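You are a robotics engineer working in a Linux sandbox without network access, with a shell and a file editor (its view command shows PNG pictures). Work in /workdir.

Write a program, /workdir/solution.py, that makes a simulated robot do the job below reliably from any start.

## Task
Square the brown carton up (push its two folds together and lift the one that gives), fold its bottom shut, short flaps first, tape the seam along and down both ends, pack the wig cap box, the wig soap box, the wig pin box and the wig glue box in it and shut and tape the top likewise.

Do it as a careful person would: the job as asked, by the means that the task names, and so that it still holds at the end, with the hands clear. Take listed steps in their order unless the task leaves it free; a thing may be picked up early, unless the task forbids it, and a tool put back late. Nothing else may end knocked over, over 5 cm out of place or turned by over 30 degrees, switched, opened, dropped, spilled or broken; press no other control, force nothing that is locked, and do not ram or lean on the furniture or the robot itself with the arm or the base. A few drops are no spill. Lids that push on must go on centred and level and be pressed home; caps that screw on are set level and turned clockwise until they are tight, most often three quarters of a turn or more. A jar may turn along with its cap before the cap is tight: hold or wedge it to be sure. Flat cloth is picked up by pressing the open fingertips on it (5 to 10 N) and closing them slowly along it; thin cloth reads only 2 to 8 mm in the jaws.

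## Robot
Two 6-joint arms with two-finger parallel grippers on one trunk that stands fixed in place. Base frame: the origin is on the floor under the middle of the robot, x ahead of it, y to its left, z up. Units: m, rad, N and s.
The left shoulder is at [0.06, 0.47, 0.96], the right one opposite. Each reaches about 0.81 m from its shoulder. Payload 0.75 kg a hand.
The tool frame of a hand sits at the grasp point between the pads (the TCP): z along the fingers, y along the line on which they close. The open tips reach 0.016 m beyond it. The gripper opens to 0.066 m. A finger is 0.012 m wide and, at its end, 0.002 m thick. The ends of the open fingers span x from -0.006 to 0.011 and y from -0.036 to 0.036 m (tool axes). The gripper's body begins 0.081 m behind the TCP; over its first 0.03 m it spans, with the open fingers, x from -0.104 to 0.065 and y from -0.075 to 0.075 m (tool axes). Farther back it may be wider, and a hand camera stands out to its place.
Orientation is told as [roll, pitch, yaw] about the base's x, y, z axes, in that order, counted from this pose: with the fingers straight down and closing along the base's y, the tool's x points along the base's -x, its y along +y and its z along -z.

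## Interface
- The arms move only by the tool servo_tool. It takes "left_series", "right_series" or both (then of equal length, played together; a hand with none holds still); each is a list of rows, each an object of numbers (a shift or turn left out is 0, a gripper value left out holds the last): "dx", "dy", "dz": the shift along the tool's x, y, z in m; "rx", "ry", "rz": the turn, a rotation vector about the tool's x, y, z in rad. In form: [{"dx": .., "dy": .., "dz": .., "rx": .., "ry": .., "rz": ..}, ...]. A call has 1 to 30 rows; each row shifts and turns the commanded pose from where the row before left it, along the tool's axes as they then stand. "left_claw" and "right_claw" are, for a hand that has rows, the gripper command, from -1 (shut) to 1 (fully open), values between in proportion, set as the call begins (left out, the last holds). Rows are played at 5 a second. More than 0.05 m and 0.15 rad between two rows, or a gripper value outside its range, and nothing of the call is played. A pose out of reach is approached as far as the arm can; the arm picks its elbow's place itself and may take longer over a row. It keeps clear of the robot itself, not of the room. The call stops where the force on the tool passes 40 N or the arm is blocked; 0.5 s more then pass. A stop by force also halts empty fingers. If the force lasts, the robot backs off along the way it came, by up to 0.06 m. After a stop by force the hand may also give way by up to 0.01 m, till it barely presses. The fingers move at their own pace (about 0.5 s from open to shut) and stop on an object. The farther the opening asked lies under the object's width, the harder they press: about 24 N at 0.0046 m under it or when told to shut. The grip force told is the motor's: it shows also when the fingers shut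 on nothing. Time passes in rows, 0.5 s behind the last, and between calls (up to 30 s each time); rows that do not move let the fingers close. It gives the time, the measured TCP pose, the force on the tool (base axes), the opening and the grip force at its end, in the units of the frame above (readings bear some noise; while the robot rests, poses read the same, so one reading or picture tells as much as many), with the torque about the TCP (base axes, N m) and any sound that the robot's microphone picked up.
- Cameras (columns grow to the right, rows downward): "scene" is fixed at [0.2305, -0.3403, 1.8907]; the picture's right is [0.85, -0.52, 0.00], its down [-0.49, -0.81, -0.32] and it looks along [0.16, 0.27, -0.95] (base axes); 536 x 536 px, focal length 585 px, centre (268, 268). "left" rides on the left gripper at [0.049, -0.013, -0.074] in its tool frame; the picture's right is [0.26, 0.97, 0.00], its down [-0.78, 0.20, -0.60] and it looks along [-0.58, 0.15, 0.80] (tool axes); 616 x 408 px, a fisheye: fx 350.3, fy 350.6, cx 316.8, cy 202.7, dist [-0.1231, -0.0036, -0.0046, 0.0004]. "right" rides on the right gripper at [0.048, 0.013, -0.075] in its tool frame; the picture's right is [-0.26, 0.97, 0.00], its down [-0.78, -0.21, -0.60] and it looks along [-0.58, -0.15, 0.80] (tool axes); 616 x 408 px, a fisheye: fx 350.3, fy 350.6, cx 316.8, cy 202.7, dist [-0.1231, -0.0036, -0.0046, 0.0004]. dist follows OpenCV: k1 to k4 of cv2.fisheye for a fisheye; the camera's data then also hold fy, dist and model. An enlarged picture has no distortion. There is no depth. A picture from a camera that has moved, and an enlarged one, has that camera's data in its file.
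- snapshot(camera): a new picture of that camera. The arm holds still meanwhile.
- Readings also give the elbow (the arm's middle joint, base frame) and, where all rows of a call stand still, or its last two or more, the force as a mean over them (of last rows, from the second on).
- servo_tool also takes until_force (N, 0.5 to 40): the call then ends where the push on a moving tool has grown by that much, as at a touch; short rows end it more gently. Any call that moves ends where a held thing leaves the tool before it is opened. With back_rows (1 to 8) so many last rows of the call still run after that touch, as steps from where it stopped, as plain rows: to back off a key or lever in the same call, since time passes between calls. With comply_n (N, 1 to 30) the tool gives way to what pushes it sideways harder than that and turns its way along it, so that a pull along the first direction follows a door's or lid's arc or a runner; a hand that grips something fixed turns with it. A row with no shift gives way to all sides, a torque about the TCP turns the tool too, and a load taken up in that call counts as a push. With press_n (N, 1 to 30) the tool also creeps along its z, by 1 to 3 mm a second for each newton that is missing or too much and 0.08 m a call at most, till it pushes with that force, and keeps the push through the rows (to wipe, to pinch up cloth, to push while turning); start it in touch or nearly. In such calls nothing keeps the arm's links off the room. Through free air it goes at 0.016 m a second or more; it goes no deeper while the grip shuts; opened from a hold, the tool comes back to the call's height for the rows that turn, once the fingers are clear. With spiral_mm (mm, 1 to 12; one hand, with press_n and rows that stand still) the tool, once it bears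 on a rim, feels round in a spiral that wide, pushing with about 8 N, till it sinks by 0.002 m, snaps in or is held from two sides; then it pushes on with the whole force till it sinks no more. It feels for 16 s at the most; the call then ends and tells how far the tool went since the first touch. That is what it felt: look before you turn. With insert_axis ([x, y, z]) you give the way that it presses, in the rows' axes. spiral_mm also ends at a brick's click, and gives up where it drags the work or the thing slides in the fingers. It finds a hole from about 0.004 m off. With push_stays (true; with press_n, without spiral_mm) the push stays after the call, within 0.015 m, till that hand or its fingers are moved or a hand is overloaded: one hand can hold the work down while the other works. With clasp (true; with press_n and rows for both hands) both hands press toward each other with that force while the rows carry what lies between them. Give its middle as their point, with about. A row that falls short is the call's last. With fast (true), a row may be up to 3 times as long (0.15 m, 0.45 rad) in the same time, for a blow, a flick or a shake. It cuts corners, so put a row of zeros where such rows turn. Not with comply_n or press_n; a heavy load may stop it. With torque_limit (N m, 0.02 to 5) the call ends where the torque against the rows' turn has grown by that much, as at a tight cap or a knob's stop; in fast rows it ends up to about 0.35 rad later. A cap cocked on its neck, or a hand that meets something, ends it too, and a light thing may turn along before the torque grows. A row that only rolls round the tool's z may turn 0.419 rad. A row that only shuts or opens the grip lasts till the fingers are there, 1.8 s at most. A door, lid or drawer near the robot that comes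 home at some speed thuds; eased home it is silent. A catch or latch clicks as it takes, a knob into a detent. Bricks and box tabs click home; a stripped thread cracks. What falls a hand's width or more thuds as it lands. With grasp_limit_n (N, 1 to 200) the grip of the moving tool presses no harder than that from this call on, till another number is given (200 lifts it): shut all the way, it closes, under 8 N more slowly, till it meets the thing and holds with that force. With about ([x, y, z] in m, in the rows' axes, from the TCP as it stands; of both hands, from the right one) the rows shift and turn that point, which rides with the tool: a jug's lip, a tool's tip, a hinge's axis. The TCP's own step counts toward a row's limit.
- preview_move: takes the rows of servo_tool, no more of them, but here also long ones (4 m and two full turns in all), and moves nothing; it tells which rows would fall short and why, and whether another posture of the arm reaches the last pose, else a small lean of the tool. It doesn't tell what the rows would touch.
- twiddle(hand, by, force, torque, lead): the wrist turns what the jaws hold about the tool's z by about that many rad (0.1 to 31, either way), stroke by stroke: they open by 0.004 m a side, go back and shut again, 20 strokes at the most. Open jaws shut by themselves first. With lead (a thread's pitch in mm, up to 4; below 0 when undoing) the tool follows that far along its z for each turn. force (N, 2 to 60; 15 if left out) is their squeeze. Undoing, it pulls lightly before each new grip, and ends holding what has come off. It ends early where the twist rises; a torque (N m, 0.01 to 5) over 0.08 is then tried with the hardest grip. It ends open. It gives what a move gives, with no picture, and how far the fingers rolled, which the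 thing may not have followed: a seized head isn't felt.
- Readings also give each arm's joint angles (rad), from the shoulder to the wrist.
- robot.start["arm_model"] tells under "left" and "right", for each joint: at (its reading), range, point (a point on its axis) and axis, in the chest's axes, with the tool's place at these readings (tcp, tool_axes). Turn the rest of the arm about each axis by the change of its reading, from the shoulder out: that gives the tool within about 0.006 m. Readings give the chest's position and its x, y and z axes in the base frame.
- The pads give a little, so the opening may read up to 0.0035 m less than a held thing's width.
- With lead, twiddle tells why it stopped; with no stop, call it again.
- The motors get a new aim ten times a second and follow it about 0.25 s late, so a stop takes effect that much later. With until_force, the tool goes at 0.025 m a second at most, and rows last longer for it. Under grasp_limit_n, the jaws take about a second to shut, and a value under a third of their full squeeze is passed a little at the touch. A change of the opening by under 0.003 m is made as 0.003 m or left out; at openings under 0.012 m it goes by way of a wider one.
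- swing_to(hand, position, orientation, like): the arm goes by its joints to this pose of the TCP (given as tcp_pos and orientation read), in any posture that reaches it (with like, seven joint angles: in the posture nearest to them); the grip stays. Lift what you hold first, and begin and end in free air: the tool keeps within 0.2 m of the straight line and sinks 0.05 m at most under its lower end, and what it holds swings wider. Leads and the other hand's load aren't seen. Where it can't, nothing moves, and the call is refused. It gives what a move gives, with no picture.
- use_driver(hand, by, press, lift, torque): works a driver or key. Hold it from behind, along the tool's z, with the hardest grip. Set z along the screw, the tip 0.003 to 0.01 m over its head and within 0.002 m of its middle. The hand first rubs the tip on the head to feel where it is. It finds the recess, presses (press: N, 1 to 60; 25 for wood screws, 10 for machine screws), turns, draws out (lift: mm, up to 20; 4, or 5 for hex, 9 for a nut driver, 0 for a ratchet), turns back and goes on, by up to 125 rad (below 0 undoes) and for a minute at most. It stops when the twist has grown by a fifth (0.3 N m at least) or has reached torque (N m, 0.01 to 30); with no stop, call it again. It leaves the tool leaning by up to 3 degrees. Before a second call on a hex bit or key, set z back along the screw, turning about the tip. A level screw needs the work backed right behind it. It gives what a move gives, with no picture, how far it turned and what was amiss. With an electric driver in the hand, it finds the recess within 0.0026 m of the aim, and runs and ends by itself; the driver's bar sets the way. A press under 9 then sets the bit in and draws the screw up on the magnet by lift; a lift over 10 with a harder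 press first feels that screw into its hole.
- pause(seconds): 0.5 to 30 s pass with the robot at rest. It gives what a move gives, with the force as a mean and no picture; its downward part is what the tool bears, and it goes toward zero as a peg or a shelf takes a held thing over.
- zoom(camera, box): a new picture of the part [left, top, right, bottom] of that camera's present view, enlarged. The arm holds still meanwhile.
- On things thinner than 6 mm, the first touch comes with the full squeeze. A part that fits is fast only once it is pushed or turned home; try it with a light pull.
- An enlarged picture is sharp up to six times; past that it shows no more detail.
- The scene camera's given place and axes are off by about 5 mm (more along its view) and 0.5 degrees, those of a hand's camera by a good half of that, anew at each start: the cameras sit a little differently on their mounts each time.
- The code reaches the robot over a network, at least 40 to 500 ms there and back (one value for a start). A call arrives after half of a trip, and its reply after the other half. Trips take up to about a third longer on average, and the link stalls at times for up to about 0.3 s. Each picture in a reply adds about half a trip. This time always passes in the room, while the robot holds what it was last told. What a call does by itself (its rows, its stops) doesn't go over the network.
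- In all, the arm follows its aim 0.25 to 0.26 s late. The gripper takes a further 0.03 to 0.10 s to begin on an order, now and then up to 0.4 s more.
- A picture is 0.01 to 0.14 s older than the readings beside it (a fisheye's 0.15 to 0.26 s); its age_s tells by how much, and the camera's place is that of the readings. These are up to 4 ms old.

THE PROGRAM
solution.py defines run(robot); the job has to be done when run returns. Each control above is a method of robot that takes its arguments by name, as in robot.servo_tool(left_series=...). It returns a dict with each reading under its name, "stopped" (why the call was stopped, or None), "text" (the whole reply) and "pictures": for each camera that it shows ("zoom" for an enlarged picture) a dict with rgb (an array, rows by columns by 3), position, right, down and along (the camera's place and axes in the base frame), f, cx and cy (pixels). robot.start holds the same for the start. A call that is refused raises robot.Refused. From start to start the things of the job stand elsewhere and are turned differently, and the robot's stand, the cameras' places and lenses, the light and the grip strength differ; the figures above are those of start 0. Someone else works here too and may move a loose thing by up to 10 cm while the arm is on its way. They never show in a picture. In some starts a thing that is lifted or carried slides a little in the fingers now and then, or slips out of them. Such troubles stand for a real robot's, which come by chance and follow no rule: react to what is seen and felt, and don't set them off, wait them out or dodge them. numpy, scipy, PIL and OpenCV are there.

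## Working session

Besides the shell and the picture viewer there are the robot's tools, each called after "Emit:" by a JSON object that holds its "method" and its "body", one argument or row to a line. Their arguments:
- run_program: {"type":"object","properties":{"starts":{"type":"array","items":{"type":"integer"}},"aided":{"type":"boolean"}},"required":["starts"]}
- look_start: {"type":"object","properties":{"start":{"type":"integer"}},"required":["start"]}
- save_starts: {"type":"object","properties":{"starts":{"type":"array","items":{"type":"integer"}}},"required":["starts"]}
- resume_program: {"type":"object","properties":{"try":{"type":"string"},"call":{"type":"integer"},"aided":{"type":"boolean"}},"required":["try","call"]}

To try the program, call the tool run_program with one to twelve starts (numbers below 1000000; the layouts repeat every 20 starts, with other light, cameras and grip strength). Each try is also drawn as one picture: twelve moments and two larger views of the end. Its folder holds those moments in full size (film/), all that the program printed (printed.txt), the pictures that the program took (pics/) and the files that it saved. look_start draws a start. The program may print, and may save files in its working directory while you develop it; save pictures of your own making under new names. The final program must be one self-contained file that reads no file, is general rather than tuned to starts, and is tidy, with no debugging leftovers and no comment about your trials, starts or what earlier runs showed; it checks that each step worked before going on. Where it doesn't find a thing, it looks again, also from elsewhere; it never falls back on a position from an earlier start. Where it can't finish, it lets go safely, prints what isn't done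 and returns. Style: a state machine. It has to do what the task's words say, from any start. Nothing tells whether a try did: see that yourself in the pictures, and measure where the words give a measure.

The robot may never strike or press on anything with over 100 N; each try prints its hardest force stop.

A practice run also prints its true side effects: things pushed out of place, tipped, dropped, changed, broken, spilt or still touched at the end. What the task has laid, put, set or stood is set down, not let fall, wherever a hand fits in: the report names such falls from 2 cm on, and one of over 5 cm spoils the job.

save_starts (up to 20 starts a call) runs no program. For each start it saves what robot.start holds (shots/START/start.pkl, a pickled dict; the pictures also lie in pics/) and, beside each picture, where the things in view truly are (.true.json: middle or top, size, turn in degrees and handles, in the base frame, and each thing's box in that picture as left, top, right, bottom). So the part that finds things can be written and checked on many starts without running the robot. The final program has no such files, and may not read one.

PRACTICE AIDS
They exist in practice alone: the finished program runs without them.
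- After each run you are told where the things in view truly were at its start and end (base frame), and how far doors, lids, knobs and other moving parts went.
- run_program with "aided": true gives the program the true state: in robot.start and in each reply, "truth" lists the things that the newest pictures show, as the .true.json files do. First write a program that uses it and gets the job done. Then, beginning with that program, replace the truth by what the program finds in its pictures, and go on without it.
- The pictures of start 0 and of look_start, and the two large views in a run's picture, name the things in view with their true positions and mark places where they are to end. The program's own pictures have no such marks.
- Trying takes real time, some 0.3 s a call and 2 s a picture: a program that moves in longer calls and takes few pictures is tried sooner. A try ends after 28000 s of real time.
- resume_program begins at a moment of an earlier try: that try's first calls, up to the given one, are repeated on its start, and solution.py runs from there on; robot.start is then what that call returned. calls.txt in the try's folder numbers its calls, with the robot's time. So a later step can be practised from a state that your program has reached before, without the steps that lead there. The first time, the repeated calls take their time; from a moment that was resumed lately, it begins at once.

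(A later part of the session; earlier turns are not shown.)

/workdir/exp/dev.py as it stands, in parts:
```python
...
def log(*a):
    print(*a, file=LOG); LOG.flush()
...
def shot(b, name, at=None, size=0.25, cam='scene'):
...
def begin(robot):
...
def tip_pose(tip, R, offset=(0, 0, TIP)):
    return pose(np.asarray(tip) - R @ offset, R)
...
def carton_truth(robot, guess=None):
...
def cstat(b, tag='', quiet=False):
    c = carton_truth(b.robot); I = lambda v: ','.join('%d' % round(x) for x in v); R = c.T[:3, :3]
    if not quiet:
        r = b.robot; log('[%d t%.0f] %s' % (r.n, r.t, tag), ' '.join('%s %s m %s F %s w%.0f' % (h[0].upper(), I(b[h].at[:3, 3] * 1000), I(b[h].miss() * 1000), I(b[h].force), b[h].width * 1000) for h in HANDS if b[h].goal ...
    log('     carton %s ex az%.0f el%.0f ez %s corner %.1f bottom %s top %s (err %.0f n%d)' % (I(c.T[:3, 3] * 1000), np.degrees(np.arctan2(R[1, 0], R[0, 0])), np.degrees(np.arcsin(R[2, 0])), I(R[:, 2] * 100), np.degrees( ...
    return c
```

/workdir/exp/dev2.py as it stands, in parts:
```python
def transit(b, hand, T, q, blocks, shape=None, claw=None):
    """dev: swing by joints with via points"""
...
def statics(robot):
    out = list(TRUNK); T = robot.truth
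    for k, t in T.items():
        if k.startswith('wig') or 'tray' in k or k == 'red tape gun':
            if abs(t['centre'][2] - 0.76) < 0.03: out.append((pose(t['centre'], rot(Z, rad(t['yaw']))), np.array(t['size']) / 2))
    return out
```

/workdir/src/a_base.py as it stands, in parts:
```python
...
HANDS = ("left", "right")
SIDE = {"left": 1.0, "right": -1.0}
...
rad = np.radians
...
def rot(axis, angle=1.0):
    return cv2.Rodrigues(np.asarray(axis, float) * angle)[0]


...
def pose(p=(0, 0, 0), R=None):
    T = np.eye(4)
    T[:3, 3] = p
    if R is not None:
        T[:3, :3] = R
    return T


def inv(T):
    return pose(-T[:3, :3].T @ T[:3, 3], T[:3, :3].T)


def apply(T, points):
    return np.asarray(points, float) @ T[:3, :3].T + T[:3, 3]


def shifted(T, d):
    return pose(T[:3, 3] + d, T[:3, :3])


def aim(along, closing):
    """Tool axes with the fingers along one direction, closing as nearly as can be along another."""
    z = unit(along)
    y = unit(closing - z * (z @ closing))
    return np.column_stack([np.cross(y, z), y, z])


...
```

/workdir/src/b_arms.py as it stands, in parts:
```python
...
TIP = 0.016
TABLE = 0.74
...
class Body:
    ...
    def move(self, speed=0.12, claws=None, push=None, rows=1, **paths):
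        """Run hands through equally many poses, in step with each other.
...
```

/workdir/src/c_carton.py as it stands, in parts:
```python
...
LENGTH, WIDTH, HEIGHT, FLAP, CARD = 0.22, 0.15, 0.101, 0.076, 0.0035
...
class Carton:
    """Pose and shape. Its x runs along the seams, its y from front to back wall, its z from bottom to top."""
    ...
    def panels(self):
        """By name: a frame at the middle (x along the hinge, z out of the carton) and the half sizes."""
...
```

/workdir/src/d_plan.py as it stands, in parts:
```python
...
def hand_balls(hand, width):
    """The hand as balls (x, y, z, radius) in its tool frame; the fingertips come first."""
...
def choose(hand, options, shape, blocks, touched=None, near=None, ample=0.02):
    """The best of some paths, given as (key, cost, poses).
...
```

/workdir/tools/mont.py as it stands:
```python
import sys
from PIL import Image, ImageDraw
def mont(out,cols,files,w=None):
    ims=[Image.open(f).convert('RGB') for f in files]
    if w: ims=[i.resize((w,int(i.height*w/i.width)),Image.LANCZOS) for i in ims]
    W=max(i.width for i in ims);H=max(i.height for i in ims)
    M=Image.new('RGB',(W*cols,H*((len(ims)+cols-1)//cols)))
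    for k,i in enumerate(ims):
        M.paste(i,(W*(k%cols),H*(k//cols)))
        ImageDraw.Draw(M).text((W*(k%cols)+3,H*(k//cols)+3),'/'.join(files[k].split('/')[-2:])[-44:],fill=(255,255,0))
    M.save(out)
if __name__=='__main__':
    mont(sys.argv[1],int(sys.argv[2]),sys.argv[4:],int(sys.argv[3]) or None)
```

```bash
cd /workdir; cat exp/dev.py exp/dev2.py exp/e9.py exp/r2.py; cat tools/mk.py tools/last.sh
```

```text
# ---- DEV
import pickle, time, base64, zlib
np.set_printoptions(precision=4, suppress=True, linewidth=200)
LOG = open('log.txt', 'w')
BODY = []
def log(*a):
    print(*a, file=LOG); LOG.flush()
KNOWN = ('time', 'tcp_pos', 'orientation', 'contact_force', 'mean force', 'wrist_torque', 'grip_width', 'grip_force', 'joint angles', '_elbow', "z of", 'chest position', 'chest axes', 'taken', 'stops so far')
class Spy:
    def __init__(self, robot, n=0):
        self.r = robot; self.start = robot.start; self.n = n; self.Refused = robot.Refused
        self.truth = {}; self.hist = []; self.t = 0; self.see(robot.start); self.shots = []
    def see(self, r):
        self.t = r.get('time', self.t)
        self.fresh = {t['name'].replace('brown carton ', ''): t for t in r.get('truth', [])}
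        self.truth.update(self.fresh)
    def __getattr__(self, k):
        f = getattr(self.r, k)
        def g(**kw):
            r = f(**kw); self.n += 1; self.see(r)
            extra = [l for l in r['text'].split('\n') if not l.split(':')[0].endswith(KNOWN) and 'of its own' not in l]
            if extra: log('  .. call', self.n, k, extra)
            arms = {h: dict(BODY[0][h].__dict__) for h in HANDS} if BODY else None
            with open('hist.pkl', 'ab') as o: pickle.dump((self.n, k, {a: b for a, b in r.items() if a not in ('pictures',)}, arms), o)
            return r
        return g
def flaps(robot):
    return ' '.join('%s=%.4g' % (''.join(w[0] for w in k.split()), v['now']) for k, v in sorted(robot.fresh.items()) if 'now' in v and not (k in ('back wall', 'right wall') and 'left wall' in robot.fresh) and (abs(v['now']) > 0.6))
def thing(robot, k):
    t = robot.truth.get(k)
    return None if t is None else '%s%s y%s t%s' % ('' if k in robot.fresh else 'OLD', t.get('centre', t.get('top')), t.get('yaw'), t.get('tilt'))
def status(b, tag=''):
    r = b.robot
    I = lambda v: ','.join('%d' % round(x) for x in v)
    log('[%d t%.0f] %s' % (r.n, r.t, tag), ' '.join('%s %s m %s F %s w%.0f' % (h[0].upper(), I(b[h].at[:3, 3] * 1000), I(b[h].miss() * 1000), I(b[h].force), b[h].width * 1000) for h in HANDS if b[h].goal is not None), '|', flaps(r), thing(r, 'brown carton') or '')
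def shot(b, name, at=None, size=0.25, cam='scene'):
    from PIL import Image, ImageDraw
    r = b.robot
    if at is None:
        p = r.snapshot(camera=cam)['pictures'][cam]
    else:
        c = SCENE; d = np.array(at) - c['position']; z = d @ c['along']
        u, v = c['cx'] + c['f'] * (d @ c['right']) / z, c['cy'] + c['f'] * (d @ c['down']) / z; h = min(size * c['f'] / z, 267)
        u, v = np.clip(u, h, 536 - h), np.clip(v, h, 536 - h)
        p = r.zoom(camera='scene', box=[int(u - h), int(v - h), int(u + h), int(v + h)])['pictures']['zoom']
    Image.fromarray(p['rgb']).save('s%03d_%s.png' % (r.n, name))
    return p
def checkpoint(b, name, extra=None):
    pickle.dump(dict(n=b.robot.n, arms={h: b[h].__dict__ for h in HANDS}, scene={k: v for k, v in SCENE.items() if k != 'rgb'}, extra=extra, truth=b.robot.truth), open('ck_%s.pkl' % name, 'wb'))
    log('== checkpoint', name, b.robot.n)
def begin(robot):
    global SCENE
    if CK is None:
        b = Body(Spy(robot)); SCENE = robot.start['pictures']['scene']; BODY.append(b); return b, None
    ck = pickle.loads(zlib.decompress(base64.b64decode(CK)))
    b = Body.__new__(Body); b.robot = Spy(robot, ck['n']); b.arms = {h: Arm(h) for h in HANDS}
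    for h in HANDS: b[h].__dict__.update(ck['arms'][h])
    SCENE = ck['scene']; b.robot.truth = {**ck['truth'], **b.robot.truth}
    BODY.append(b)
    return b, ck['extra']
def gun_truth(robot, hint=None):
    t = robot.truth['red tape gun']; c = np.array(t['centre']); d = np.array(t['handles'][0]) - c
    if hint is None: return pose(c, rot(Z, rad(t['yaw'])))
    def f(v):
        R = rot(v) @ hint
        return np.r_[(R @ [-0.0935, -0.0175, 0] - d) / 0.001, (np.degrees(np.arccos(np.clip(R[2, 2], -1, 1))) - t['tilt']) / 0.5, (R[:, 1] - hint[:, 1]) * 3]
    return pose(c, rot(least_squares(f, np.zeros(3)).x) @ hint)
def gstat(b, tag, hand='left', quiet=False):
    t = b.robot.truth['red tape gun']; A = b[hand].at; d = unit(np.array(t['centre']) - t['handles'][0]); y = A[:3, 1]
    x = unit(d - y * (d @ y)); G = gun_truth(b.robot, np.column_stack([x, y, np.cross(x, y)])); T = inv(A) @ G
    gx, gy = T[:3, 0], T[:3, 1]
    if not quiet: status(b, tag)
    log('     gun%s tcp-in-gun %s pivot %.0f play %.1f twist %.1f roller %s foot %.3f grip %.0f' % ('' if 'red tape gun' in b.robot.fresh else ' OLD', (inv(T)[:3, 3] * 1000).round(), np.degrees(np.arctan2(gx[2], -gx[0])), np.degrees(np.arcsin(gx[1])), np.degrees(np.arcsin(T[1, 2])), (apply(G, [0.1415, -0.0505, 0.003]) * 1000).round(), t['foot_top_z'][0], b.reply[hand + '_grip_force']))
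    return G
HOLD = pose([-0.106, -0.0175, -0.006], np.column_stack([-Z, Y, X]))
ROLLER = np.array([0.1415, -0.0505, 0.003])
def gun_at(p, beta, t, n=Z):
    c, s = np.cos(rad(beta)), np.sin(rad(beta)); x, y = -(c * t + s * n), c * n - s * t
    R = np.column_stack([x, y, np.cross(x, y)])
    return pose(p - R @ ROLLER, R) @ HOLD
def tip_pose(tip, R, offset=(0, 0, TIP)):
    return pose(np.asarray(tip) - R @ offset, R)
LIKE = np.array([0, 0, 1.5, 0, 1.5, 0])
LAST = [None]
def carton_truth(robot, guess=None):
    F = robot.fresh; flaps = np.zeros(8); corner = None
    for i, (w, e) in enumerate(FLAPS):
        t = robot.truth.get('%s %s flap' % (w, e))
        if t: flaps[i] = rad(t['now'])
    for src in (robot.truth, F):
        for k in ('back wall', 'right wall', 'left wall'):
            if k in src: corner = rad(180 - src[k]['now'] if k == 'back wall' else src[k]['now'])
    guess = guess if guess is not None else LAST[0].T if LAST[0] is not None else pose([0.45, 0.1, 0.75], np.column_stack([Y, Z, X]))
    def make(v): return Carton(pose(guess[:3, 3] + v[:3], rot(v[3:]) @ guess[:3, :3]), corner, flaps)
    def f(v):
        c = make(v); r = [v * 1e-4]
        for k, (T, half) in c.panels().items():
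            name = 'brown carton' if k == 'front' else k + ' wall' if isinstance(k, str) else '%s %s flap' % k
            if name in F:
                r.append(T[:3, 3] - F[name]['centre'])
                if 'pivot' in F[name] and not isinstance(k, str): r.append(T[:3, 3] - T[:3, 1] * FLAP / 2 - F[name]['pivot'])
        return np.concatenate(r)
    s = least_squares(f, np.zeros(6)); c = make(s.x); c.err = np.abs(s.fun).max(); LAST[0] = c
    return c
def cstat(b, tag='', quiet=False):
    c = carton_truth(b.robot); I = lambda v: ','.join('%d' % round(x) for x in v); R = c.T[:3, :3]
    if not quiet:
        r = b.robot; log('[%d t%.0f] %s' % (r.n, r.t, tag), ' '.join('%s %s m %s F %s w%.0f' % (h[0].upper(), I(b[h].at[:3, 3] * 1000), I(b[h].miss() * 1000), I(b[h].force), b[h].width * 1000) for h in HANDS if b[h].goal is not None))
    log('     carton %s ex az%.0f el%.0f ez %s corner %.1f bottom %s top %s (err %.0f n%d)' % (I(c.T[:3, 3] * 1000), np.degrees(np.arctan2(R[1, 0], R[0, 0])), np.degrees(np.arcsin(R[2, 0])), I(R[:, 2] * 100), np.degrees(c.corner), I(np.degrees(c.flaps[:4])), I(np.degrees(c.flaps[4:])), c.err * 1000, sum('flap' in k or 'wall' in k for k in b.robot.fresh)))
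    return c
def transit(b, hand, T, q, blocks, shape=None, claw=None):
    """dev: swing by joints with via points"""
    arm = b[hand]; shape = hand_balls(hand, arm.width) if shape is None else shape
    def gap_of(qs):
        Q = np.concatenate([np.linspace(a, c, int(np.abs(c - a).max() / 0.05) + 2) for a, c in zip(qs, qs[1:])])
        return clearance(hand, Q, np.array([forward(hand, x) for x in Q]), shape, blocks + [TABLE_TOP])
    def lifted(T, q, h):
        d = unit((T[:3, 3] - shoulder(hand)) * [1, 1, 0])
        return inverse(hand, shifted(T, Z * h - d * h * 0.4), q)
    best = None
    for h0, h1 in ((0, 0), (0.06, 0), (0, 0.06), (0.06, 0.06), (0.12, 0.12), (0.2, 0.2), (0.28, 0.28)):
        qs = [arm.joints] + ([lifted(arm.at, arm.joints, h0)] if h0 else []) + ([lifted(T, q, h1)] if h1 else []) + [q]
        if min(room(x) for x in qs[1:]) < 0: continue
        g = gap_of(qs)
        if best is None or g > best[0] + 0.003: best = g, qs
        if g > 0.015: break
    log('   transit', hand, 'gap %.0f' % (best[0] * 1000), len(best[1]) - 1, q.round(2))
    for x in best[1][1:]:
        b.swing(hand, forward(hand, x), x)
def statics(robot):
    out = list(TRUNK); T = robot.truth
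    for k, t in T.items():
        if k.startswith('wig') or 'tray' in k or k == 'red tape gun':
            if abs(t['centre'][2] - 0.76) < 0.03: out.append((pose(t['centre'], rot(Z, rad(t['yaw']))), np.array(t['size']) / 2))
    return out
def run(robot):
    b, _ = begin(robot); robot = b.robot
    k = cstat(b, quiet=True)
    def hand(side, p, e, t, lean=0):
        along = -side * t * np.cos(rad(e)) - Z * np.sin(rad(e))
        return tip_pose(p, rot(t, rad(-lean)) @ aim(along, side * np.cross(t, Z)), (-0.005, 0, TIP))
    c = k.T[:3, 3].copy(); c[2] = TABLE; t = unit(k.T[:3, 0] * [1, 1, 0])
    b.swing('left', hand(1, c + 0.21 * t + 0.15 * Z, 70, t, 15), LIKE)
    b.swing('right', hand(-1, c - 0.2 * t + 0.15 * Z, 60, t), LIKE)
    robot.snapshot(camera='scene')
    L = lambda dy, z, e=71, lean=15: hand(1, c + (0.185 + dy) * t + z * Z, e, t, lean)
    Rr = lambda dy, z, e=60: hand(-1, c + (-0.185 + dy) * t + z * Z, e, t)
    h, F = 0.0035, 18
    b.move(left=[L(0.02, 0.03), L(0.015, 0.014)], right=[Rr(-0.02, 0.03), Rr(-0.018, 0.016)], claws=dict(left=0, right=0))
    zl = b.touch('left', -Z, 0.03, 0.008)[2, 3] - L(0, 0)[2, 3]
    zr = b.touch('right', -Z, 0.03, 0.008)[2, 3] - Rr(0, 0)[2, 3]
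    b.move(0.03, left=L(0.012, zl), right=Rr(-0.015, zr + h))
    b.move(0.03, left=L(-0.008, zl), right=Rr(0.008, zr + h))
    yl, yr = -0.008 + b['left'].miss() @ t, 0.008 + b['right'].miss() @ t
    log('zl %.1f zr %.1f yl %.1f yr %.1f' % (zl * 1e3, zr * 1e3, yl * 1e3, yr * 1e3))
    for hnd in HANDS: b[hnd].goal = shifted(b[hnd].goal, t * (b[hnd].miss() @ t)); b[hnd].q = inverse(hnd, b[hnd].goal, b[hnd].q); b[hnd].lead[:] = 0
    b.move(rows=4, left=b['left'].goal, right=b['right'].goal, push=dict(left=-F * t - 5 * Z, right=F * t)); cstat(b, 'pressed')
    def at(a, th):
        s = np.interp(a, (0, 20, 85), (0, 0, 0.09)); w, th_ = rad(a - th), rad(th)
        A = np.array([0.22 * (np.cos(th_) - 1) - s, 0.22 * np.sin(th_)]); C = np.array([0.15 * (1 - np.cos(w)) - s, 0.15 * np.sin(w) - 0.005])
        el, er, lean = np.interp(a, (25, 90), (71, 42)), np.interp(a, (25, 90, 160), (60, 52, 35)), np.interp(a, (25, 90), (15, 5))
        return L(yl + A[0], zl + A[1], el, lean), Rr(yr + C[0], zr + h + C[1], er)
    def go(a, th, F, sp=0.04, tell=False):
        l, r = at(a, th); edge = lambda T: apply(T, (-0.005, 0, TIP)); u = unit(edge(l) - edge(r))
        b.move(sp, left=l, right=r, push=dict(left=-F * u - 5 * Z * (a < 25), right=F * u))
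        d = np.linalg.norm(edge(b['left'].at) - yl * t - (zl - 0.0035) * Z - edge(b['right'].at) + yr * t + (zr + h - 0.0087) * Z)
        if not tell: cstat(b, quiet=True); return
        cstat(b, 'a %d (felt %.1f)' % (a, np.degrees(np.arccos(np.clip((d * d - 0.22 ** 2 - 0.15 ** 2) / 0.066, -1, 1)))))
    for a, th, F in ((11, 0, 18), (20, 0, 13), (30, 0, 10), (45, 2, 7), (60, 4, 6), (75, 6, 5), (90, 9, 4)):
        go(a, th, F, 0.02 if a < 25 else 0.04)
    for a in (101, 112, 122, 129): go(a, max(9, a - 90), 4, 0.05, a > 120)
    go(131, 41, 5, 0.04, True)
    for _ in range(3): robot.pause(seconds=5); cstat(b)
    for a in (120, 108, 96, 88): go(a, max(0, a - 88), 1, 0.05, a < 100)
    l0, r0 = b['left'].goal, b['right'].goal
    b.move(0.04, left=shifted(l0, 0.02 * t + 0.005 * Z), right=shifted(r0, -0.04 * t + 0.01 * Z)); cstat(b, 'released')
    b.move(left=shifted(l0, 0.04 * t + 0.1 * Z), right=shifted(r0, -0.06 * t + 0.03 * Z))
    for _ in range(2): robot.pause(seconds=5); cstat(b)
    shot(b, 's', c + 0.05 * Z, 0.3); robot.snapshot(camera='scene')
    checkpoint(b, 'square', (c, t, zl, zr, carton_truth(robot).T))
def clasp(T, side, psi, flip, y0=0.028, out=0.0):
    c, s = np.cos(rad(psi)), np.sin(rad(psi))
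    return T @ tip_pose([side * (0.11 + CARD + out), y0, 0], aim([-side * c, 0, s], side * flip * Y), (-0.005 * flip, 0, TIP))
def run(robot):
    b, (c, t, zl, zr, T0) = begin(robot); robot = b.robot
    robot.snapshot(camera='scene'); carton_truth(robot, T0); k = cstat(b); T = k.T; t = T[:3, 0]
    def at(deg, lift):
        f = rad(deg); p = T[:3, 3] + 0.02 * t * deg / 90; p[2] = TABLE + 0.0785 * np.cos(f) + 0.1265 * np.sin(f) + lift
        return pose(p, rot(t, f) @ T[:3, :3])
    S = statics(robot); ways = {}
    track = [at(0, 0)] + [at(d, 0.02) for d in range(0, 91, 15)] + [at(90, 0)]
    for h in HANDS:
        def path(psi, flip):
            near = clasp(track[0], SIDE[h], psi, flip, out=0.016)
            return [shifted(near, 0.05 * Z), near] + [clasp(K, SIDE[h], psi, flip) for K in track]
        opts = [((psi, flip), ((psi - 30) / 30) ** 2, path(psi, flip)) for psi in (10, 20, 30, 40, 50) for flip in (1, -1)]
        w = ways[h] = choose(h, opts, hand_balls(h, 0.035), S, [list(Carton(K).panels().values()) for K in track[:1] * 2 + track], b[h].joints)
        log(h, w.key, w.cost, w.gap, w.q[0], w.q[-1])
    both = lambda T, psi, out: {h: clasp(T, SIDE[h], *ways[h].key, out=out) for h in HANDS}
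    psi = 0
    for h in HANDS: transit(b, h, ways[h].path[0], ways[h].q[0], S + list(k.panels().values()))
    b.move(claws=dict(left=0.035, right=0.035), **both(T, psi, 0.016)); robot.snapshot(camera='scene'); cstat(b, 'near')
    b.move(0.03, push=dict(left=-9 * t, right=9 * t), **both(T, psi, 0)); cstat(b, 'clasped')
    def at(deg, lift):
        f = rad(deg); p = T[:3, 3] + 0.02 * t * deg / 90; p[2] = TABLE + 0.0785 * np.cos(f) + 0.1265 * np.sin(f) + lift
        return pose(p, rot(t, f) @ T[:3, :3])
    for deg, up in [(0, 0.09), (15, 0.09), (28, 0.09)]:
        K = at(deg, 0); K[2, 3] = T[2, 3] + up
        b.move(0.1, **both(K, psi, 0)); k = cstat(b, 'rolled %d %g' % (deg, up))
        log('        tips in carton', *[(apply(inv(k.T) @ b[h].at, [(0, s * 0.0175, TIP) for s in (-1, 1)]) * 1000).round().tolist() for h in HANDS])
        log('   ', b['left'].joints - b['left'].q, b['right'].joints - b['right'].q); shot(b, 'l', cam='left'); shot(b, 'r', cam='right'); shot(b, 's', K[:3, 3], 0.25); robot.snapshot(camera='scene')
        if deg == 28: return
        if np.linalg.norm(k.T[:3, 3] - K[:3, 3]) > 0.03: shot(b, 's', T[:3, 3], 0.3); return
    b.move(0.03, **both(at(90, -0.002), psi, 0)); cstat(b, 'down')
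    b.move(0.03, push=dict(left=0 * t, right=0 * t), **both(at(90, 0), psi, 0.025)); k = cstat(b, 'released')
    shot(b, 's', k.T[:3, 3], 0.3); robot.snapshot(camera='scene')
    checkpoint(b, 'legs', k.T)
    T = k.T
    def flap(side, deg, e, r=0.06, off=0.0):
        flip = ways['left' if side > 0 else 'right'].key[1]
        f = rad(deg); n = np.array([side * np.cos(f), 0, -np.sin(f)]); d = np.array([-side * np.sin(f), 0, -np.cos(f)])
        p = np.array([side * (0.11 + CARD / 2), 0, -(HEIGHT / 2 - CARD)]) + r * d + (CARD / 2 + off + 0.003) * n
        return T @ tip_pose(p, aim([-side * np.cos(rad(e)), 0, np.sin(rad(e))], side * flip * Y))
    F = lambda *a, **kw: dict(left=flap(1, *a, **kw), right=flap(-1, *a, **kw))
    b.move(**{h: shifted(b[h].goal, 0.03 * SIDE[h] * t) for h in HANDS})
    b.move(claws=dict(left=0.0, right=0.0), **F(0, 25, off=0.04))
    for deg, e in ((0, 25), (25, 25), (50, 35), (70, 45), (90, 50), (105, 55), (120, 60), (130, 62)):
        b.move(0.06, **F(deg, e)); cstat(b, 'short %d' % deg)
    shot(b, 's', k.T[:3, 3], 0.3); robot.snapshot(camera='scene')
    robot.pause(seconds=10); cstat(b)
    for deg, e in ((110, 55), (90, 50), (70, 45), (50, 40)):
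        b.move(0.06, **F(deg, e)); cstat(b, 'short %d' % deg)
    robot.pause(seconds=5); k = cstat(b)
    shot(b, 's', k.T[:3, 3], 0.3); robot.snapshot(camera='scene')
    checkpoint(b, 'short', k.T)
# usage: mk.py EXPFILE [RUN CKNAME]
import sys,glob,base64,zlib,pickle
src=''.join(open(f).read() for f in sorted(glob.glob('src/[a-y]_*.py')))
ck='None'
if len(sys.argv)>2:
    run=glob.glob('runs/%s*'%sys.argv[2])[0]
    raw=open('%s/ck_%s.pkl'%(run,sys.argv[3]),'rb').read()
    ck=repr(base64.b64encode(zlib.compress(raw)).decode())
    print('resume',run,'call',pickle.loads(raw)['n'])
out=src+open('exp/dev.py').read()+open('exp/dev2.py').read()+'CK = %s\n'%ck+open(sys.argv[1]).read()
compile(out,'solution.py','exec')
open('solution.py','w').write(out)
#!/bin/bash
# print log of the last run and build a montage of its dev shots
d=$(ls -d runs/* | tail -1); [ -n "$1" ] && d=$(ls -d runs/$1* | tail -1)
echo $d; cut -c1-260 $d/log.txt | tail -${N:-70}
python3 -c "from PIL import Image; Image.new(\"RGB\",(8,8)).save(\"/tmp/m.png\")"
fs=$(ls $d/s[0-9]*.png 2>/dev/null); [ -n "$fs" ] && python3 tools/mont.py /tmp/m.png ${C:-4} ${W:-420} $fs
```

```bash
cd /workdir; ls runs/034_start9 runs/034_start9/*/ | head -60; cat runs/034_start9/log.txt | cut -c1-260; cat shots/9/pics/*scene*.true.json 2>/dev/null | head -c 3000; ls shots/9 shots/9/*
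```

```text
runs/034_start9:
calls.txt
film
film.png
hist.pkl
log.txt
pics
printed.txt
s047_l.png
s048_r.png
s049_s.png
s052_l.png
s053_r.png
s054_s.png
s057_l.png
s058_r.png
s059_s.png
solution.py

runs/034_start9/film/:
00_73s.png
01_74s.png
02_74s.png
03_74s.png
04_82s.png
05_84s.png
06_84s.png
07_88s.png
08_91s.png
09_94s.png
10_94s.png
11_94s.png

runs/034_start9/pics/:
051_scene.json
051_scene.png
052_scene.json
052_scene.png
059_scene.json
059_scene.png
062_left.json
062_left.png
063_right.json
063_right.png
064_zoom.json
064_zoom.png
065_scene.json
065_scene.png
067_left.json
067_left.png
068_right.json
068_right.png
069_zoom.json
069_zoom.png
070_scene.json
070_scene.png
072_left.json
072_left.png
073_right.json
073_right.png
[38 t74]  L 400,237,852 m 1,0,1 F 8,-5,-8 w0 R 400,-108,938 m 0,1,-2 F 15,11,-4 w0
     carton 398,77,819 ex az86 el0 ez 100,-7,0 corner 92.3 bottom 0,0,0,0 top 0,0,0,0 (err 1 n9)
left (30, -1) 1.7444384166153735 0.01257631763425554 [-0.26    0.523   2.4076 -2.2756  1.4326  1.4105] [-0.1862  0.4967  1.9218 -1.2833  1.1122 -0.8227]
right (30, 1) 3.6964042741641903 0.008259916929109518 [ 0.8359  0.5789  2.213  -0.1528 -1.2249 -1.5184] [ 0.648   0.5888  1.7391 -1.5295 -0.7132  0.9946]
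   transit left gap 14 3 [-0.26  0.52  2.41 -2.28  1.43  1.41]
   transit right gap 20 1 [ 0.84  0.58  2.21 -0.15 -1.22 -1.52]
[44 t84] near L 403,223,847 m 0,0,0 F -6,3,10 w35 R 383,-70,847 m -1,-1,0 F -7,-6,9 w35
     carton 398,77,819 ex az86 el-0 ez 100,-7,0 corner 92.3 bottom 0,0,0,0 top 0,0,0,0 (err 1 n10)
[45 t85] clasped L 404,207,846 m 1,1,-1 F -6,14,12 w35 R 382,-51,849 m -3,1,2 F -9,-21,11 w35
     carton 401,85,819 ex az84 el0 ez 100,-10,0 corner 91.9 bottom 0,0,0,0 top 0,0,0,0 (err 1 n11)
[46 t87] rolled 0 0.09 L 404,207,936 m 1,1,0 F 10,7,-12 w35 R 382,-51,933 m -3,2,-3 F 7,-2,-13 w35
     carton 402,85,907 ex az85 el2 ez 100,-10,1 corner 94.5 bottom 0,0,0,0 top 0,0,0,0 (err 1 n10)
        tips in carton [[109.0, 43.0, -1.0], [108.0, 8.0, -1.0]] [[-122.0, 48.0, 1.0], [-123.0, 13.0, 1.0]]
    [ 0.0027  0.0058 -0.0027 -0.0021  0.0064 -0.0002] [ 0.0058  0.0064  0.0018 -0.003  -0.0034 -0.0068]
[51 t90] rolled 15 0.09 L 411,210,936 m 1,1,-1 F -3,8,-11 w35 R 390,-49,934 m -3,1,-3 F -6,-13,-11 w35
     carton 402,87,906 ex az85 el4 ez 96,-7,-25 corner 97.0 bottom 0,0,0,0 top 0,0,0,0 (err 1 n11)
        tips in carton [[112.0, 39.0, 1.0], [110.0, 4.0, 0.0]] [[-119.0, 51.0, -1.0], [-122.0, 16.0, -2.0]]
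    [ 0.0018  0.0021  0.0005 -0.0014 -0.0011  0.0013] [ 0.0032  0.0025  0.003  -0.0106  0.0024  0.001 ]
[56 t93] rolled 28 0.09 L 416,212,935 m 0,0,-1 F -2,9,-11 w35 R 396,-47,931 m -3,1,-4 F -6,-14,-13 w35
     carton 402,89,904 ex az85 el5 ez 88,-3,-47 corner 99.1 bottom 0,0,0,0 top 0,0,0,0 (err 1 n11)
        tips in carton [[114.0, 37.0, 3.0], [110.0, 2.0, 3.0]] [[-117.0, 53.0, -5.0], [-121.0, 19.0, -5.0]]
    [-0.0004  0.002   0.0039 -0.0084  0.0035  0.0101] [ 0.0047  0.0056  0.0046  0.0024 -0.0037 -0.0083]
{"time_s": 0.0, "things": [{"name": "brown carton", "centre": [0.4, 0.165, 0.742], "size": [0.22, 0.101, 0.004], "yaw": -90.0, "tilt": 0, "foot_top_z": [0.74, 0.743], "box": [180, 413, 238, 431]}, {"name": "wig cap box", "centre": [0.278, -0.202, 0.761], "size": [0.1, 0.052, 0.034], "yaw": -97.0, "tilt": 0, "foot_top_z": [0.744, 0.778]}, {"name": "brown carton inside", "top": [0.355, 0.165, 0.818], "size": [0.208, 0.138], "yaw": -90.0}, {"name": "wig soap box", "centre": [0.364, -0.209, 0.76], "size": [0.085, 0.055, 0.032], "yaw": -95.0, "tilt": 0, "foot_top_z": [0.744, 0.776], "box": [287, 223, 303, 245]}, {"name": "wig pin box", "centre": [0.446, -0.216, 0.758], "size": [0.075, 0.045, 0.028], "yaw": -94.0, "tilt": 0, "foot_top_z": [0.744, 0.772], "box": [250, 223, 265, 234]}, {"name": "wig glue box", "centre": [0.517, -0.222, 0.759], "size": [0.09, 0.036, 0.03], "yaw": -92.0, "tilt": 0, "foot_top_z": [0.744, 0.774], "box": [216, 202, 238, 228]}, {"name": "brown carton left bottom flap", "centre": [0.315, 0.2, 0.748], "handles": [[0.285, 0.176, 0.749]], "moves": "turns", "axis": [0.0, -1.0, 0.03], "pivot": [0.353, 0.2, 0.748], "now": 0.0, "shut_open": [90.0, 0.0], "box": [234, 353, 297, 439]}, {"name": "brown carton front bottom flap", "centre": [0.311, 0.165, 0.742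], "handles": [[0.281, 0.201, 0.742]], "moves": "turns", "axis": [0.0, 1.0, 0.0], "pivot": [0.349, 0.165, 0.742], "now": 0.0, "shut_open": [90.0, 0.0], "box": [238, 335, 307, 440]}, {"name": "brown carton left wall", "centre": [0.4, 0.2, 0.748], "moves": "turns", "axis": [-1.0, 0.0, 0.0], "pivot": [0.4, 0.125, 0.749], "now": 2.0, "shut_open": [90.0, 0.0], "box": [181, 340, 258, 429]}, {"name": "brown carton back bottom flap", "centre": [0.311, 0.015, 0.751], "handles": [[0.281, -0.021, 0.751]], "moves": "turns", "axis": [0.0, -1.0, 0.0], "pivot": [0.349, 0.015, 0.751], "now": 0.0, "shut_open": [90.0, 0.0], "box": [261, 266, 322, 360]}, {"name": "order tray", "centre": [0.398, -0.212, 0.745], "size": [0.15, 0.32, 0.01], "yaw": -95.0, "tilt": 0, "foot_top_z": [0.74, 0.75], "box": [204, 202, 326, 264]}, {"name": "brown carton back wall", "centre": [0.4, 0.015, 0.751], "moves": "turns", "axis": [-1.0, 0.0, 0.0], "pivot": [0.4, -0.095, 0.749], "now": 178.0, "shut_open": [90.0, 0.0], "box": [208, 258, 288, 353]}, {"name": "brown carton left top flap", "centre": [0.485, 0.2, 0.748], "handles": [[0.515, 0.2, 0.748]], "moves": "turns", "axis": [0.0, 1.0, -0.03], "pivot": [0.447, 0.2, 0.748], "now": 0.0, "shut_open": [90.0, 0.0], "box": [142, 333, 210, 413]}, {"name": "brown carton front top flap", "centre": [0.489, 0.165, 0.742], "handles": [[0.519, 0.165, 0.742]], "moves": "turns", "axis": [0.0, -1.0, 0.0], "pivot": [0.451, 0.165, 0.742], "now": 0.0, "shut_open": [90.0, 0.0], "box": [140, 331, 208, 414]}, {"name": "brown carton back top flap", "centre": [0.489, 0.015, 0.751], "handles": [[0.519, 0.015, 0.751]], "moves": "turns", "axis": [0.0, 1.0, 0.0], "pivot": [0.451, 0.015, 0.751], "now": shots/9/start.pkl

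shots/9:
pics
start.pkl

shots/9/pics:
000_left.json
000_left.png
000_left.true.json
000_right.json
000_right.png
000_right.true.json
000_scene.json
000_scene.png
000_scene.true.json
```

```bash
cd /workdir; cut -c1-220 runs/033_start9/log.txt | tail -22; cut -c1-220 runs/032_start9/log.txt | tail -24
```

```text
     carton 401,86,819 ex az84 el-0 ez 100,-10,0 corner 91.6 bottom 0,0,0,0 top 0,0,0,0 (err 1 n11)
[46 t86] rolled 0 0.03 L 404,206,877 m 1,0,1 F 8,8,-15 w35 R 382,-52,873 m -4,1,-4 F 6,-2,-16 w35
     carton 402,85,848 ex az84 el3 ez 99,-10,0 corner 94.6 bottom 0,0,0,0 top 0,0,0,0 (err 1 n11)
        tips in carton [[110.0, 42.0, -2.0], [108.0, 7.0, -2.0]] [[-121.0, 48.0, 1.0], [-123.0, 13.0, 1.0]]
[47 t87] rolled 0 0.06 L 404,206,907 m 1,0,0 F 10,8,-13 w35 R 382,-52,903 m -3,1,-4 F 7,-2,-16 w35
     carton 402,85,878 ex az84 el3 ez 100,-10,0 corner 94.8 bottom 0,0,0,0 top 0,0,0,0 (err 1 n10)
        tips in carton [[110.0, 41.0, -2.0], [108.0, 6.0, -2.0]] [[-122.0, 48.0, 1.0], [-123.0, 13.0, 1.0]]
[48 t88] rolled 0 0.075 L 404,207,922 m 1,0,0 F 10,8,-14 w35 R 382,-52,918 m -3,1,-4 F 8,-2,-16 w35
     carton 402,85,893 ex az85 el3 ez 100,-9,0 corner 94.9 bottom 0,0,0,0 top 0,0,0,0 (err 1 n10)
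        tips in carton [[110.0, 41.0, -1.0], [108.0, 6.0, -1.0]] [[-122.0, 48.0, 1.0], [-123.0, 13.0, 1.0]]
[49 t89] rolled 0 0.09 L 404,207,936 m 1,0,0 F 12,8,-13 w35 R 382,-51,933 m -4,2,-4 F 6,-1,-16 w35
     carton 402,85,908 ex az84 el3 ez 100,-10,0 corner 95.1 bottom 0,0,0,0 top 0,0,0,0 (err 1 n10)
        tips in carton [[110.0, 41.0, -2.0], [108.0, 6.0, -2.0]] [[-121.0, 48.0, 1.0], [-123.0, 13.0, 0.0]]
[50 t90] rolled 15 0.09 L 409,210,936 m -1,0,0 F -3,9,-11 w35 R 389,-49,932 m -3,1,-4 F -6,-12,-13 w35
     carton 401,87,907 ex az85 el4 ez 97,-6,-25 corner 97.7 bottom 0,0,0,0 top 0,0,0,0 (err 1 n10)
        tips in carton [[112.0, 38.0, -0.0], [109.0, 3.0, -0.0]] [[-119.0, 51.0, -2.0], [-122.0, 16.0, -2.0]]
[51 t92] rolled 30 0.09 L 418,212,936 m 0,0,1 F -2,10,-12 w35 R 398,-47,929 m -2,0,-6 F -5,-12,-13 w35
     carton 402,89,905 ex az85 el7 ez 87,-2,-50 corner 100.6 bottom 0,0,0,0 top 0,0,0,0 (err 1 n10)
        tips in carton [[114.0, 35.0, 3.0], [110.0, 0.0, 3.0]] [[-116.0, 54.0, -5.0], [-121.0, 19.0, -5.0]]
[52 t93] rolled 36 0.09 L 415,207,935 m -5,-6,1 F -3,2,-9 w35 R 398,-40,934 m -5,5,0 F -1,-3,-11 w35
     carton 395,93,865 ex az80 el21 ez 99,-13,-8 corner 105.6 bottom 0,0,0,0 top 2,0,0,0 (err 1 n10)
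        tips in carton [[125.0, 38.0, 16.0], [113.0, 10.0, -2.0]] [[-80.0, 118.0, 30.0], [-92.0, 91.0, 12.0]]
[38 t74]  L 400,237,852 m 1,0,1 F 8,-5,-8 w0 R 400,-108,938 m 0,1,-2 F 15,11,-4 w0
     carton 398,77,819 ex az86 el0 ez 100,-7,0 corner 92.3 bottom 0,0,0,0 top 0,0,0,0 (err 1 n9)
left (30, -1) 1.7444384166153735 0.01257631763425554 [-0.26    0.523   2.4076 -2.2756  1.4326  1.4105] [-0.1862  0.4967  1.9218 -1.2833  1.1122 -0.8227]
right (30, 1) 3.6964042741641903 0.008259916929109518 [ 0.8359  0.5789  2.213  -0.1528 -1.2249 -1.5184] [ 0.648   0.5888  1.7391 -1.5295 -0.7132  0.9946]
   transit left gap 14 3 [-0.26  0.52  2.41 -2.28  1.43  1.41]
   transit right gap 20 1 [ 0.84  0.58  2.21 -0.15 -1.22 -1.52]
[44 t83] near L 403,222,847 m -1,0,0 F -6,3,9 w35 R 383,-70,846 m -1,-1,0 F -5,-8,9 w35
     carton 398,77,819 ex az86 el-0 ez 100,-7,0 corner 92.3 bottom 0,0,0,0 top 0,0,0,0 (err 1 n10)
[45 t85] clasped L 403,207,844 m 1,1,-3 F -6,14,6 w35 R 382,-51,848 m -4,2,2 F -8,-20,11 w35
     carton 401,86,819 ex az84 el-0 ez 100,-10,0 corner 91.6 bottom 0,0,0,0 top 0,0,0,0 (err 1 n11)
[46 t87] rolled L 418,208,929 m -6,-7,1 F -3,0,-9 w35 R 399,-36,930 m -8,8,3 F -2,-3,-10 w35
     carton 362,96,819 ex az70 el-0 ez 94,-34,0 corner 91.0 bottom 0,0,0,0 top 1,0,0,0 (err 1 n11)
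        tips in carton [[115.0, 117.0, 37.0], [108.0, 92.0, 13.0]] [[-94.0, 118.0, 92.0], [-101.0, 93.0, 69.0]]
```

```bash
cd /workdir; cat > exp/r3.py <<'EOF'
def clasp(T, side, psi, flip, y0=0.0, out=0.0):
    c, s = np.cos(rad(psi)), np.sin(rad(psi))
    return T @ tip_pose([side * (0.11 + CARD + out), y0, 0], aim([-side * c, 0, s], side * flip * Y), (-0.005 * flip, 0, TIP))
def run(robot):
    b, (c, t, zl, zr, T0) = begin(robot); robot = b.robot
    robot.snapshot(camera='scene'); carton_truth(robot, T0); k = cstat(b); T = k.T; t = T[:3, 0]
    def at(deg, lift):
        f = rad(deg); p = T[:3, 3] + 0.02 * t * deg / 90; p[2] = TABLE + 0.0785 * np.cos(f) + 0.1265 * np.sin(f) + lift
        return pose(p, rot(t, f) @ T[:3, :3])
    S = statics(robot); ways = {}; Y0 = 0.028
    track = [at(0, 0)] + [at(d, 0.02) for d in range(0, 91, 15)] + [at(90, 0)]
    for h in HANDS:
        def path(psi, flip):
            near = clasp(track[0], SIDE[h], psi, flip, Y0, out=0.016)
            return [shifted(near, 0.05 * Z), near] + [clasp(K, SIDE[h], psi, flip, Y0) for K in track]
        opts = [((psi, flip), ((psi - 30) / 30) ** 2, path(psi, flip)) for psi in (10, 20, 30, 40, 50) for flip in (1, -1)]
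        w = ways[h] = choose(h, opts, hand_balls(h, 0.035), S, [list(Carton(K).panels().values()) for K in track[:1] * 2 + track], b[h].joints)
    both = lambda T, out: {h: clasp(T, SIDE[h], *ways[h].key, Y0, out=out) for h in HANDS}
    for h in HANDS: transit(b, h, ways[h].path[0], ways[h].q[0], S + list(k.panels().values()))
    b.move(claws=dict(left=0.035, right=0.035), **both(T, 0.016)); robot.snapshot(camera='scene'); cstat(b, 'near')
    b.move(0.03, push=dict(left=-9 * t, right=9 * t), **both(T, 0)); cstat(b, 'clasped')
    for deg in (0, 15, 26, 28, 30, 31, 32, 33, 34, 35, 36, 38):
        K = at(deg, 0); K[2, 3] = T[2, 3] + 0.09
        b.move(0.1, **both(K, 0)); k = cstat(b, 'rolled %d' % deg)
        log('        tips in carton', *[(apply(inv(k.T) @ b[h].at, [(0, s * 0.0175, TIP) for s in (-1, 1)]) * 1000).round().tolist() for h in HANDS])
        if deg > 20: shot(b, 'r', cam='right'); robot.snapshot(camera='scene')
        if np.linalg.norm(k.T[:3, 3] - K[:3, 3]) > 0.03: return
EOF
python3 tools/mk.py exp/r3.py 027 square
```

```text
resume runs/027_start9 call 37
```

Emit:
{"method": "resume_program", "body": {
  "try": "027_start9",
  "call": 37,
  "aided": true
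}}

```text
start 9: the program ran to its end; ended at 104 s after 40 calls; force stops 0; side effects: none; picture: runs/035_start9/film.png
truly, at the start (base frame, m): brown carton middle [0.4, 0.165, 0.742], turned -90.0 degrees; wig cap box middle [0.278, -0.202, 0.761], turned -97.0 degrees; brown carton inside top [0.355, 0.165, 0.818], turned -90.0 degrees; wig soap box middle [0.364, -0.209, 0.76], turned -95.0 degrees; wig pin box middle [0.446, -0.216, 0.758], turned -94.0 degrees; wig glue box middle [0.517, -0.222, 0.759], turned -92.0 degrees; brown carton left bottom flap middle [0.315, 0.2, 0.748], turned to 0.0 degrees (shut 90.0, open 0.0); brown carton front bottom flap middle [0.311, 0.165, 0.742], turned to 0.0 degrees (shut 90.0, open 0.0); brown carton left wall middle [0.4, 0.2, 0.748], turned to 2.0 degrees (shut 90.0, open 0.0); brown carton back bottom flap middle [0.311, 0.015, 0.751], turned to 0.0 degrees (shut 90.0, open 0.0); order tray middle [0.398, -0.212, 0.745], turned -95.0 degrees; brown carton back wall middle [0.4, 0.015, 0.751], turned to 178.0 degrees (shut 90.0, open 0.0); brown carton left top flap middle [0.485, 0.2, 0.748], turned to 0.0 degrees (shut 90.0, open 0.0); brown carton front top flap middle [0.489, 0.165, 0.742], turned to 0.0 degrees (shut 90.0, open 0.0); brown carton back top flap middle [0.489, 0.015, 0.751], turned to 0.0 degrees (shut 90.0, open 0.0); red tape gun middle [0.401, 0.418, 0.773], turned -4.0 degrees
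truly, at the end (base frame, m): brown carton middle [0.391, 0.094, 0.742], turned -112.0 degrees; wig cap box middle [0.278, -0.202, 0.761], turned -97.0 degrees; wig soap box middle [0.364, -0.209, 0.76], turned -95.0 degrees; wig pin box middle [0.446, -0.216, 0.758], turned -94.0 degrees; wig glue box middle [0.517, -0.222, 0.759], turned -92.0 degrees; brown carton right wall middle [0.349, -0.008, 0.819], turned to 91.0 degrees (shut 90.0, open 0.0); brown carton right top flap middle [0.427, -0.04, 0.819], turned to -0.0 degrees (shut 90.0, open 0.0); brown carton left wall middle [0.434, 0.199, 0.819], turned to 91.0 degrees (shut 90.0, open 0.0); brown carton back wall middle [0.392, 0.097, 0.895], turned to 89.0 degrees (shut 90.0, open 0.0); brown carton back top flap middle [0.474, 0.063, 0.895], turned to 0.2 degrees (shut 90.0, open 0.0); brown carton left bottom flap middle [0.355, 0.231, 0.819], turned to 0.0 degrees (shut 90.0, open 0.0); brown carton back bottom flap middle [0.309, 0.131, 0.895], turned to 0.2 degrees (shut 90.0, open 0.0); brown carton left top flap middle [0.512, 0.167, 0.819], turned to 0.0 degrees (shut 90.0, open 0.0); brown carton right bottom flap middle [0.27, 0.024, 0.819], turned to -0.0 degrees (shut 90.0, open 0.0); brown carton front top flap middle [0.473, 0.061, 0.743], turned to 1.1 degrees (shut 90.0, open 0.0); brown carton front bottom flap middle [0.308, 0.128, 0.743], turned to 1.1 degrees (shut 90.0, open 0.0)
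truly, parts that move: brown carton left bottom flap turns from 90 (shut) to 0 (open) degrees: 0 at the start, 0 to 0 on the way, 0 at the end; brown carton front bottom flap turns from 90 (shut) to 0 (open) degrees: 0 at the start, 0 to 1.1 on the way, 1.1 at the end; brown carton left wall turns from 90 (shut) to 0 (open) degrees: 2 at the start, 2 to 107.3 on the way, 91 at the end; brown carton back bottom flap turns from 90 (shut) to 0 (open) degrees: 0 at the start, 0 to 0.2 on the way, 0.2 at the end; brown carton back wall turns from 90 (shut) to 0 (open) degrees: 178 at the start, 72.7 to 178 on the way, 89 at the end; brown carton left top flap turns from 90 (shut) to 0 (open) degrees: 0 at the start, 0 to 0 on the way, 0 at the end; brown carton front top flap turns from 90 (shut) to 0 (open) degrees: 0 at the start, 0 to 1.4 on the way, 1.1 at the end; brown carton back top flap turns from 90 (shut) to 0 (open) degrees: 0 at the start, 0 to 0.2 on the way, 0.2 at the end
```

```bash
cd /workdir; N=45 C=3 W=560 tools/last.sh
```

```text
runs/035_start9
[38 t74]  L 400,237,852 m 1,0,1 F 8,-5,-8 w0 R 400,-108,938 m 0,1,-2 F 15,11,-4 w0
     carton 398,77,819 ex az86 el0 ez 100,-7,0 corner 92.3 bottom 0,0,0,0 top 0,0,0,0 (err 1 n9)
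   transit left gap 14 3 [-0.26  0.52  2.41 -2.28  1.43  1.41]
   transit right gap 20 1 [ 0.84  0.58  2.21 -0.15 -1.22 -1.52]
[44 t83] near L 404,223,847 m 0,1,0 F -6,3,9 w35 R 383,-70,846 m -1,-1,-1 F -5,-8,9 w35
     carton 398,77,819 ex az86 el-0 ez 100,-7,0 corner 92.3 bottom 0,0,0,0 top 0,0,0,0 (err 1 n10)
[45 t85] clasped L 403,207,846 m 1,0,0 F -7,14,10 w35 R 381,-52,848 m -4,1,1 F -9,-20,10 w35
     carton 401,85,819 ex az85 el-0 ez 100,-9,0 corner 91.8 bottom 0,0,0,0 top 0,0,0,0 (err 1 n11)
[46 t86] rolled 0 L 404,207,936 m 1,1,-1 F 10,7,-13 w35 R 382,-51,933 m -3,1,-3 F 6,-2,-13 w35
     carton 402,85,907 ex az85 el1 ez 100,-9,1 corner 93.8 bottom 0,0,0,0 top 0,0,0,0 (err 1 n10)
        tips in carton [[109.0, 44.0, -0.0], [108.0, 9.0, -0.0]] [[-123.0, 47.0, 1.0], [-124.0, 12.0, 0.0]]
[47 t88] rolled 15 L 410,210,936 m 0,1,-1 F -3,10,-12 w35 R 390,-49,933 m -3,1,-4 F -6,-12,-12 w35
     carton 402,88,906 ex az85 el3 ez 96,-6,-25 corner 96.6 bottom 0,0,0,0 top 0,0,0,0 (err 1 n10)
        tips in carton [[111.0, 40.0, 1.0], [109.0, 5.0, 1.0]] [[-120.0, 50.0, -2.0], [-123.0, 15.0, -2.0]]
[48 t89] rolled 26 L 416,212,935 m 0,0,-1 F -2,10,-12 w35 R 396,-48,931 m -3,0,-5 F -5,-14,-13 w35
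     carton 402,89,904 ex az86 el5 ez 90,-3,-43 corner 98.5 bottom 0,0,0,0 top 0,0,0,0 (err 1 n10)
        tips in carton [[113.0, 38.0, 3.0], [110.0, 3.0, 3.0]] [[-118.0, 52.0, -4.0], [-122.0, 17.0, -5.0]]
[51 t90] rolled 28 L 416,212,935 m 0,0,0 F -2,10,-11 w35 R 397,-48,931 m -2,-1,-5 F -5,-13,-13 w35
     carton 402,88,904 ex az86 el5 ez 88,-2,-47 corner 98.7 bottom 0,0,0,0 top 0,0,0,0 (err 1 n11)
        tips in carton [[114.0, 38.0, 3.0], [111.0, 3.0, 3.0]] [[-118.0, 53.0, -5.0], [-121.0, 18.0, -5.0]]
[54 t92] rolled 30 L 417,212,935 m 0,0,0 F -3,10,-11 w35 R 397,-47,930 m -3,0,-5 F -5,-13,-13 w35
     carton 402,89,905 ex az86 el6 ez 87,-2,-50 corner 99.4 bottom 0,0,0,0 top 0,0,0,0 (err 1 n11)
        tips in carton [[114.0, 38.0, 3.0], [110.0, 3.0, 4.0]] [[-117.0, 53.0, -6.0], [-121.0, 18.0, -6.0]]
[57 t94] rolled 31 L 418,213,935 m 0,1,0 F -2,12,-10 w35 R 398,-46,931 m -3,1,-4 F -6,-12,-13 w35
     carton 402,90,905 ex az85 el6 ez 86,-2,-51 corner 99.5 bottom 0,0,0,0 top 0,0,0,0 (err 1 n11)
        tips in carton [[114.0, 37.0, 4.0], [110.0, 2.0, 4.0]] [[-117.0, 53.0, -6.0], [-121.0, 18.0, -6.0]]
[60 t95] rolled 32 L 418,212,934 m 0,0,0 F -1,10,-10 w35 R 398,-46,930 m -3,0,-5 F -5,-13,-13 w35
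     carton 402,90,904 ex az85 el6 ez 85,-1,-53 corner 99.5 bottom 0,0,0,0 top 0,0,0,0 (err 1 n11)
        tips in carton [[114.0, 37.0, 4.0], [111.0, 2.0, 4.0]] [[-117.0, 53.0, -6.0], [-121.0, 19.0, -6.0]]
[63 t97] rolled 33 L 418,212,935 m -1,0,0 F -2,10,-10 w35 R 399,-47,929 m -3,0,-5 F -5,-12,-12 w35
     carton 401,89,904 ex az86 el6 ez 84,-1,-55 corner 99.6 bottom 0,0,0,0 top 0,0,0,0 (err 1 n11)
        tips in carton [[114.0, 37.0, 4.0], [111.0, 2.0, 4.0]] [[-117.0, 53.0, -6.0], [-121.0, 18.0, -7.0]]
[66 t99] rolled 34 L 419,213,934 m -1,0,0 F -1,9,-11 w35 R 400,-47,930 m -2,-1,-3 F -4,-13,-12 w35
     carton 402,89,905 ex az86 el6 ez 83,0,-55 corner 99.1 bottom 0,0,0,0 top 0,0,0,0 (err 1 n11)
        tips in carton [[114.0, 37.0, 4.0], [111.0, 2.0, 4.0]] [[-118.0, 53.0, -7.0], [-121.0, 19.0, -7.0]]
[69 t100] rolled 35 L 419,213,934 m -1,0,1 F -1,9,-12 w35 R 400,-45,931 m -3,1,-3 F -4,-11,-13 w35
     carton 399,90,901 ex az84 el8 ez 82,0,-57 corner 101.3 bottom 0,0,0,0 top 0,0,0,0 (err 1 n11)
        tips in carton [[116.0, 37.0, 4.0], [111.0, 2.0, 4.0]] [[-113.0, 63.0, -7.0], [-118.0, 28.0, -7.0]]
[72 t102] rolled 36 L 416,210,934 m -4,-4,1 F -3,2,-8 w35 R 398,-42,934 m -5,4,1 F -3,-5,-11 w35
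     carton 390,90,889 ex az80 el13 ez 90,-5,-43 corner 107.3 bottom 0,0,0,0 top 1,0,0,0 (err 1 n11)
        tips in carton [[120.0, 35.0, 8.0], [112.0, 2.0, 2.0]] [[-97.0, 91.0, 4.0], [-106.0, 58.0, -2.0]]
[75 t104] rolled 38 L 415,206,936 m -6,-8,3 F -4,2,-8 w35 R 396,-38,936 m -8,8,3 F -3,-2,-11 w35
     carton 391,96,819 ex az68 el-0 ez 93,-38,0 corner 91.0 bottom 1,0,0,0 top 1,0,0,0 (err 1 n11)
        tips in carton [[103.0, 127.0, 0.0], [96.0, 99.0, -20.0]] [[-103.0, 127.0, 66.0], [-110.0, 99.0, 46.0]]
```

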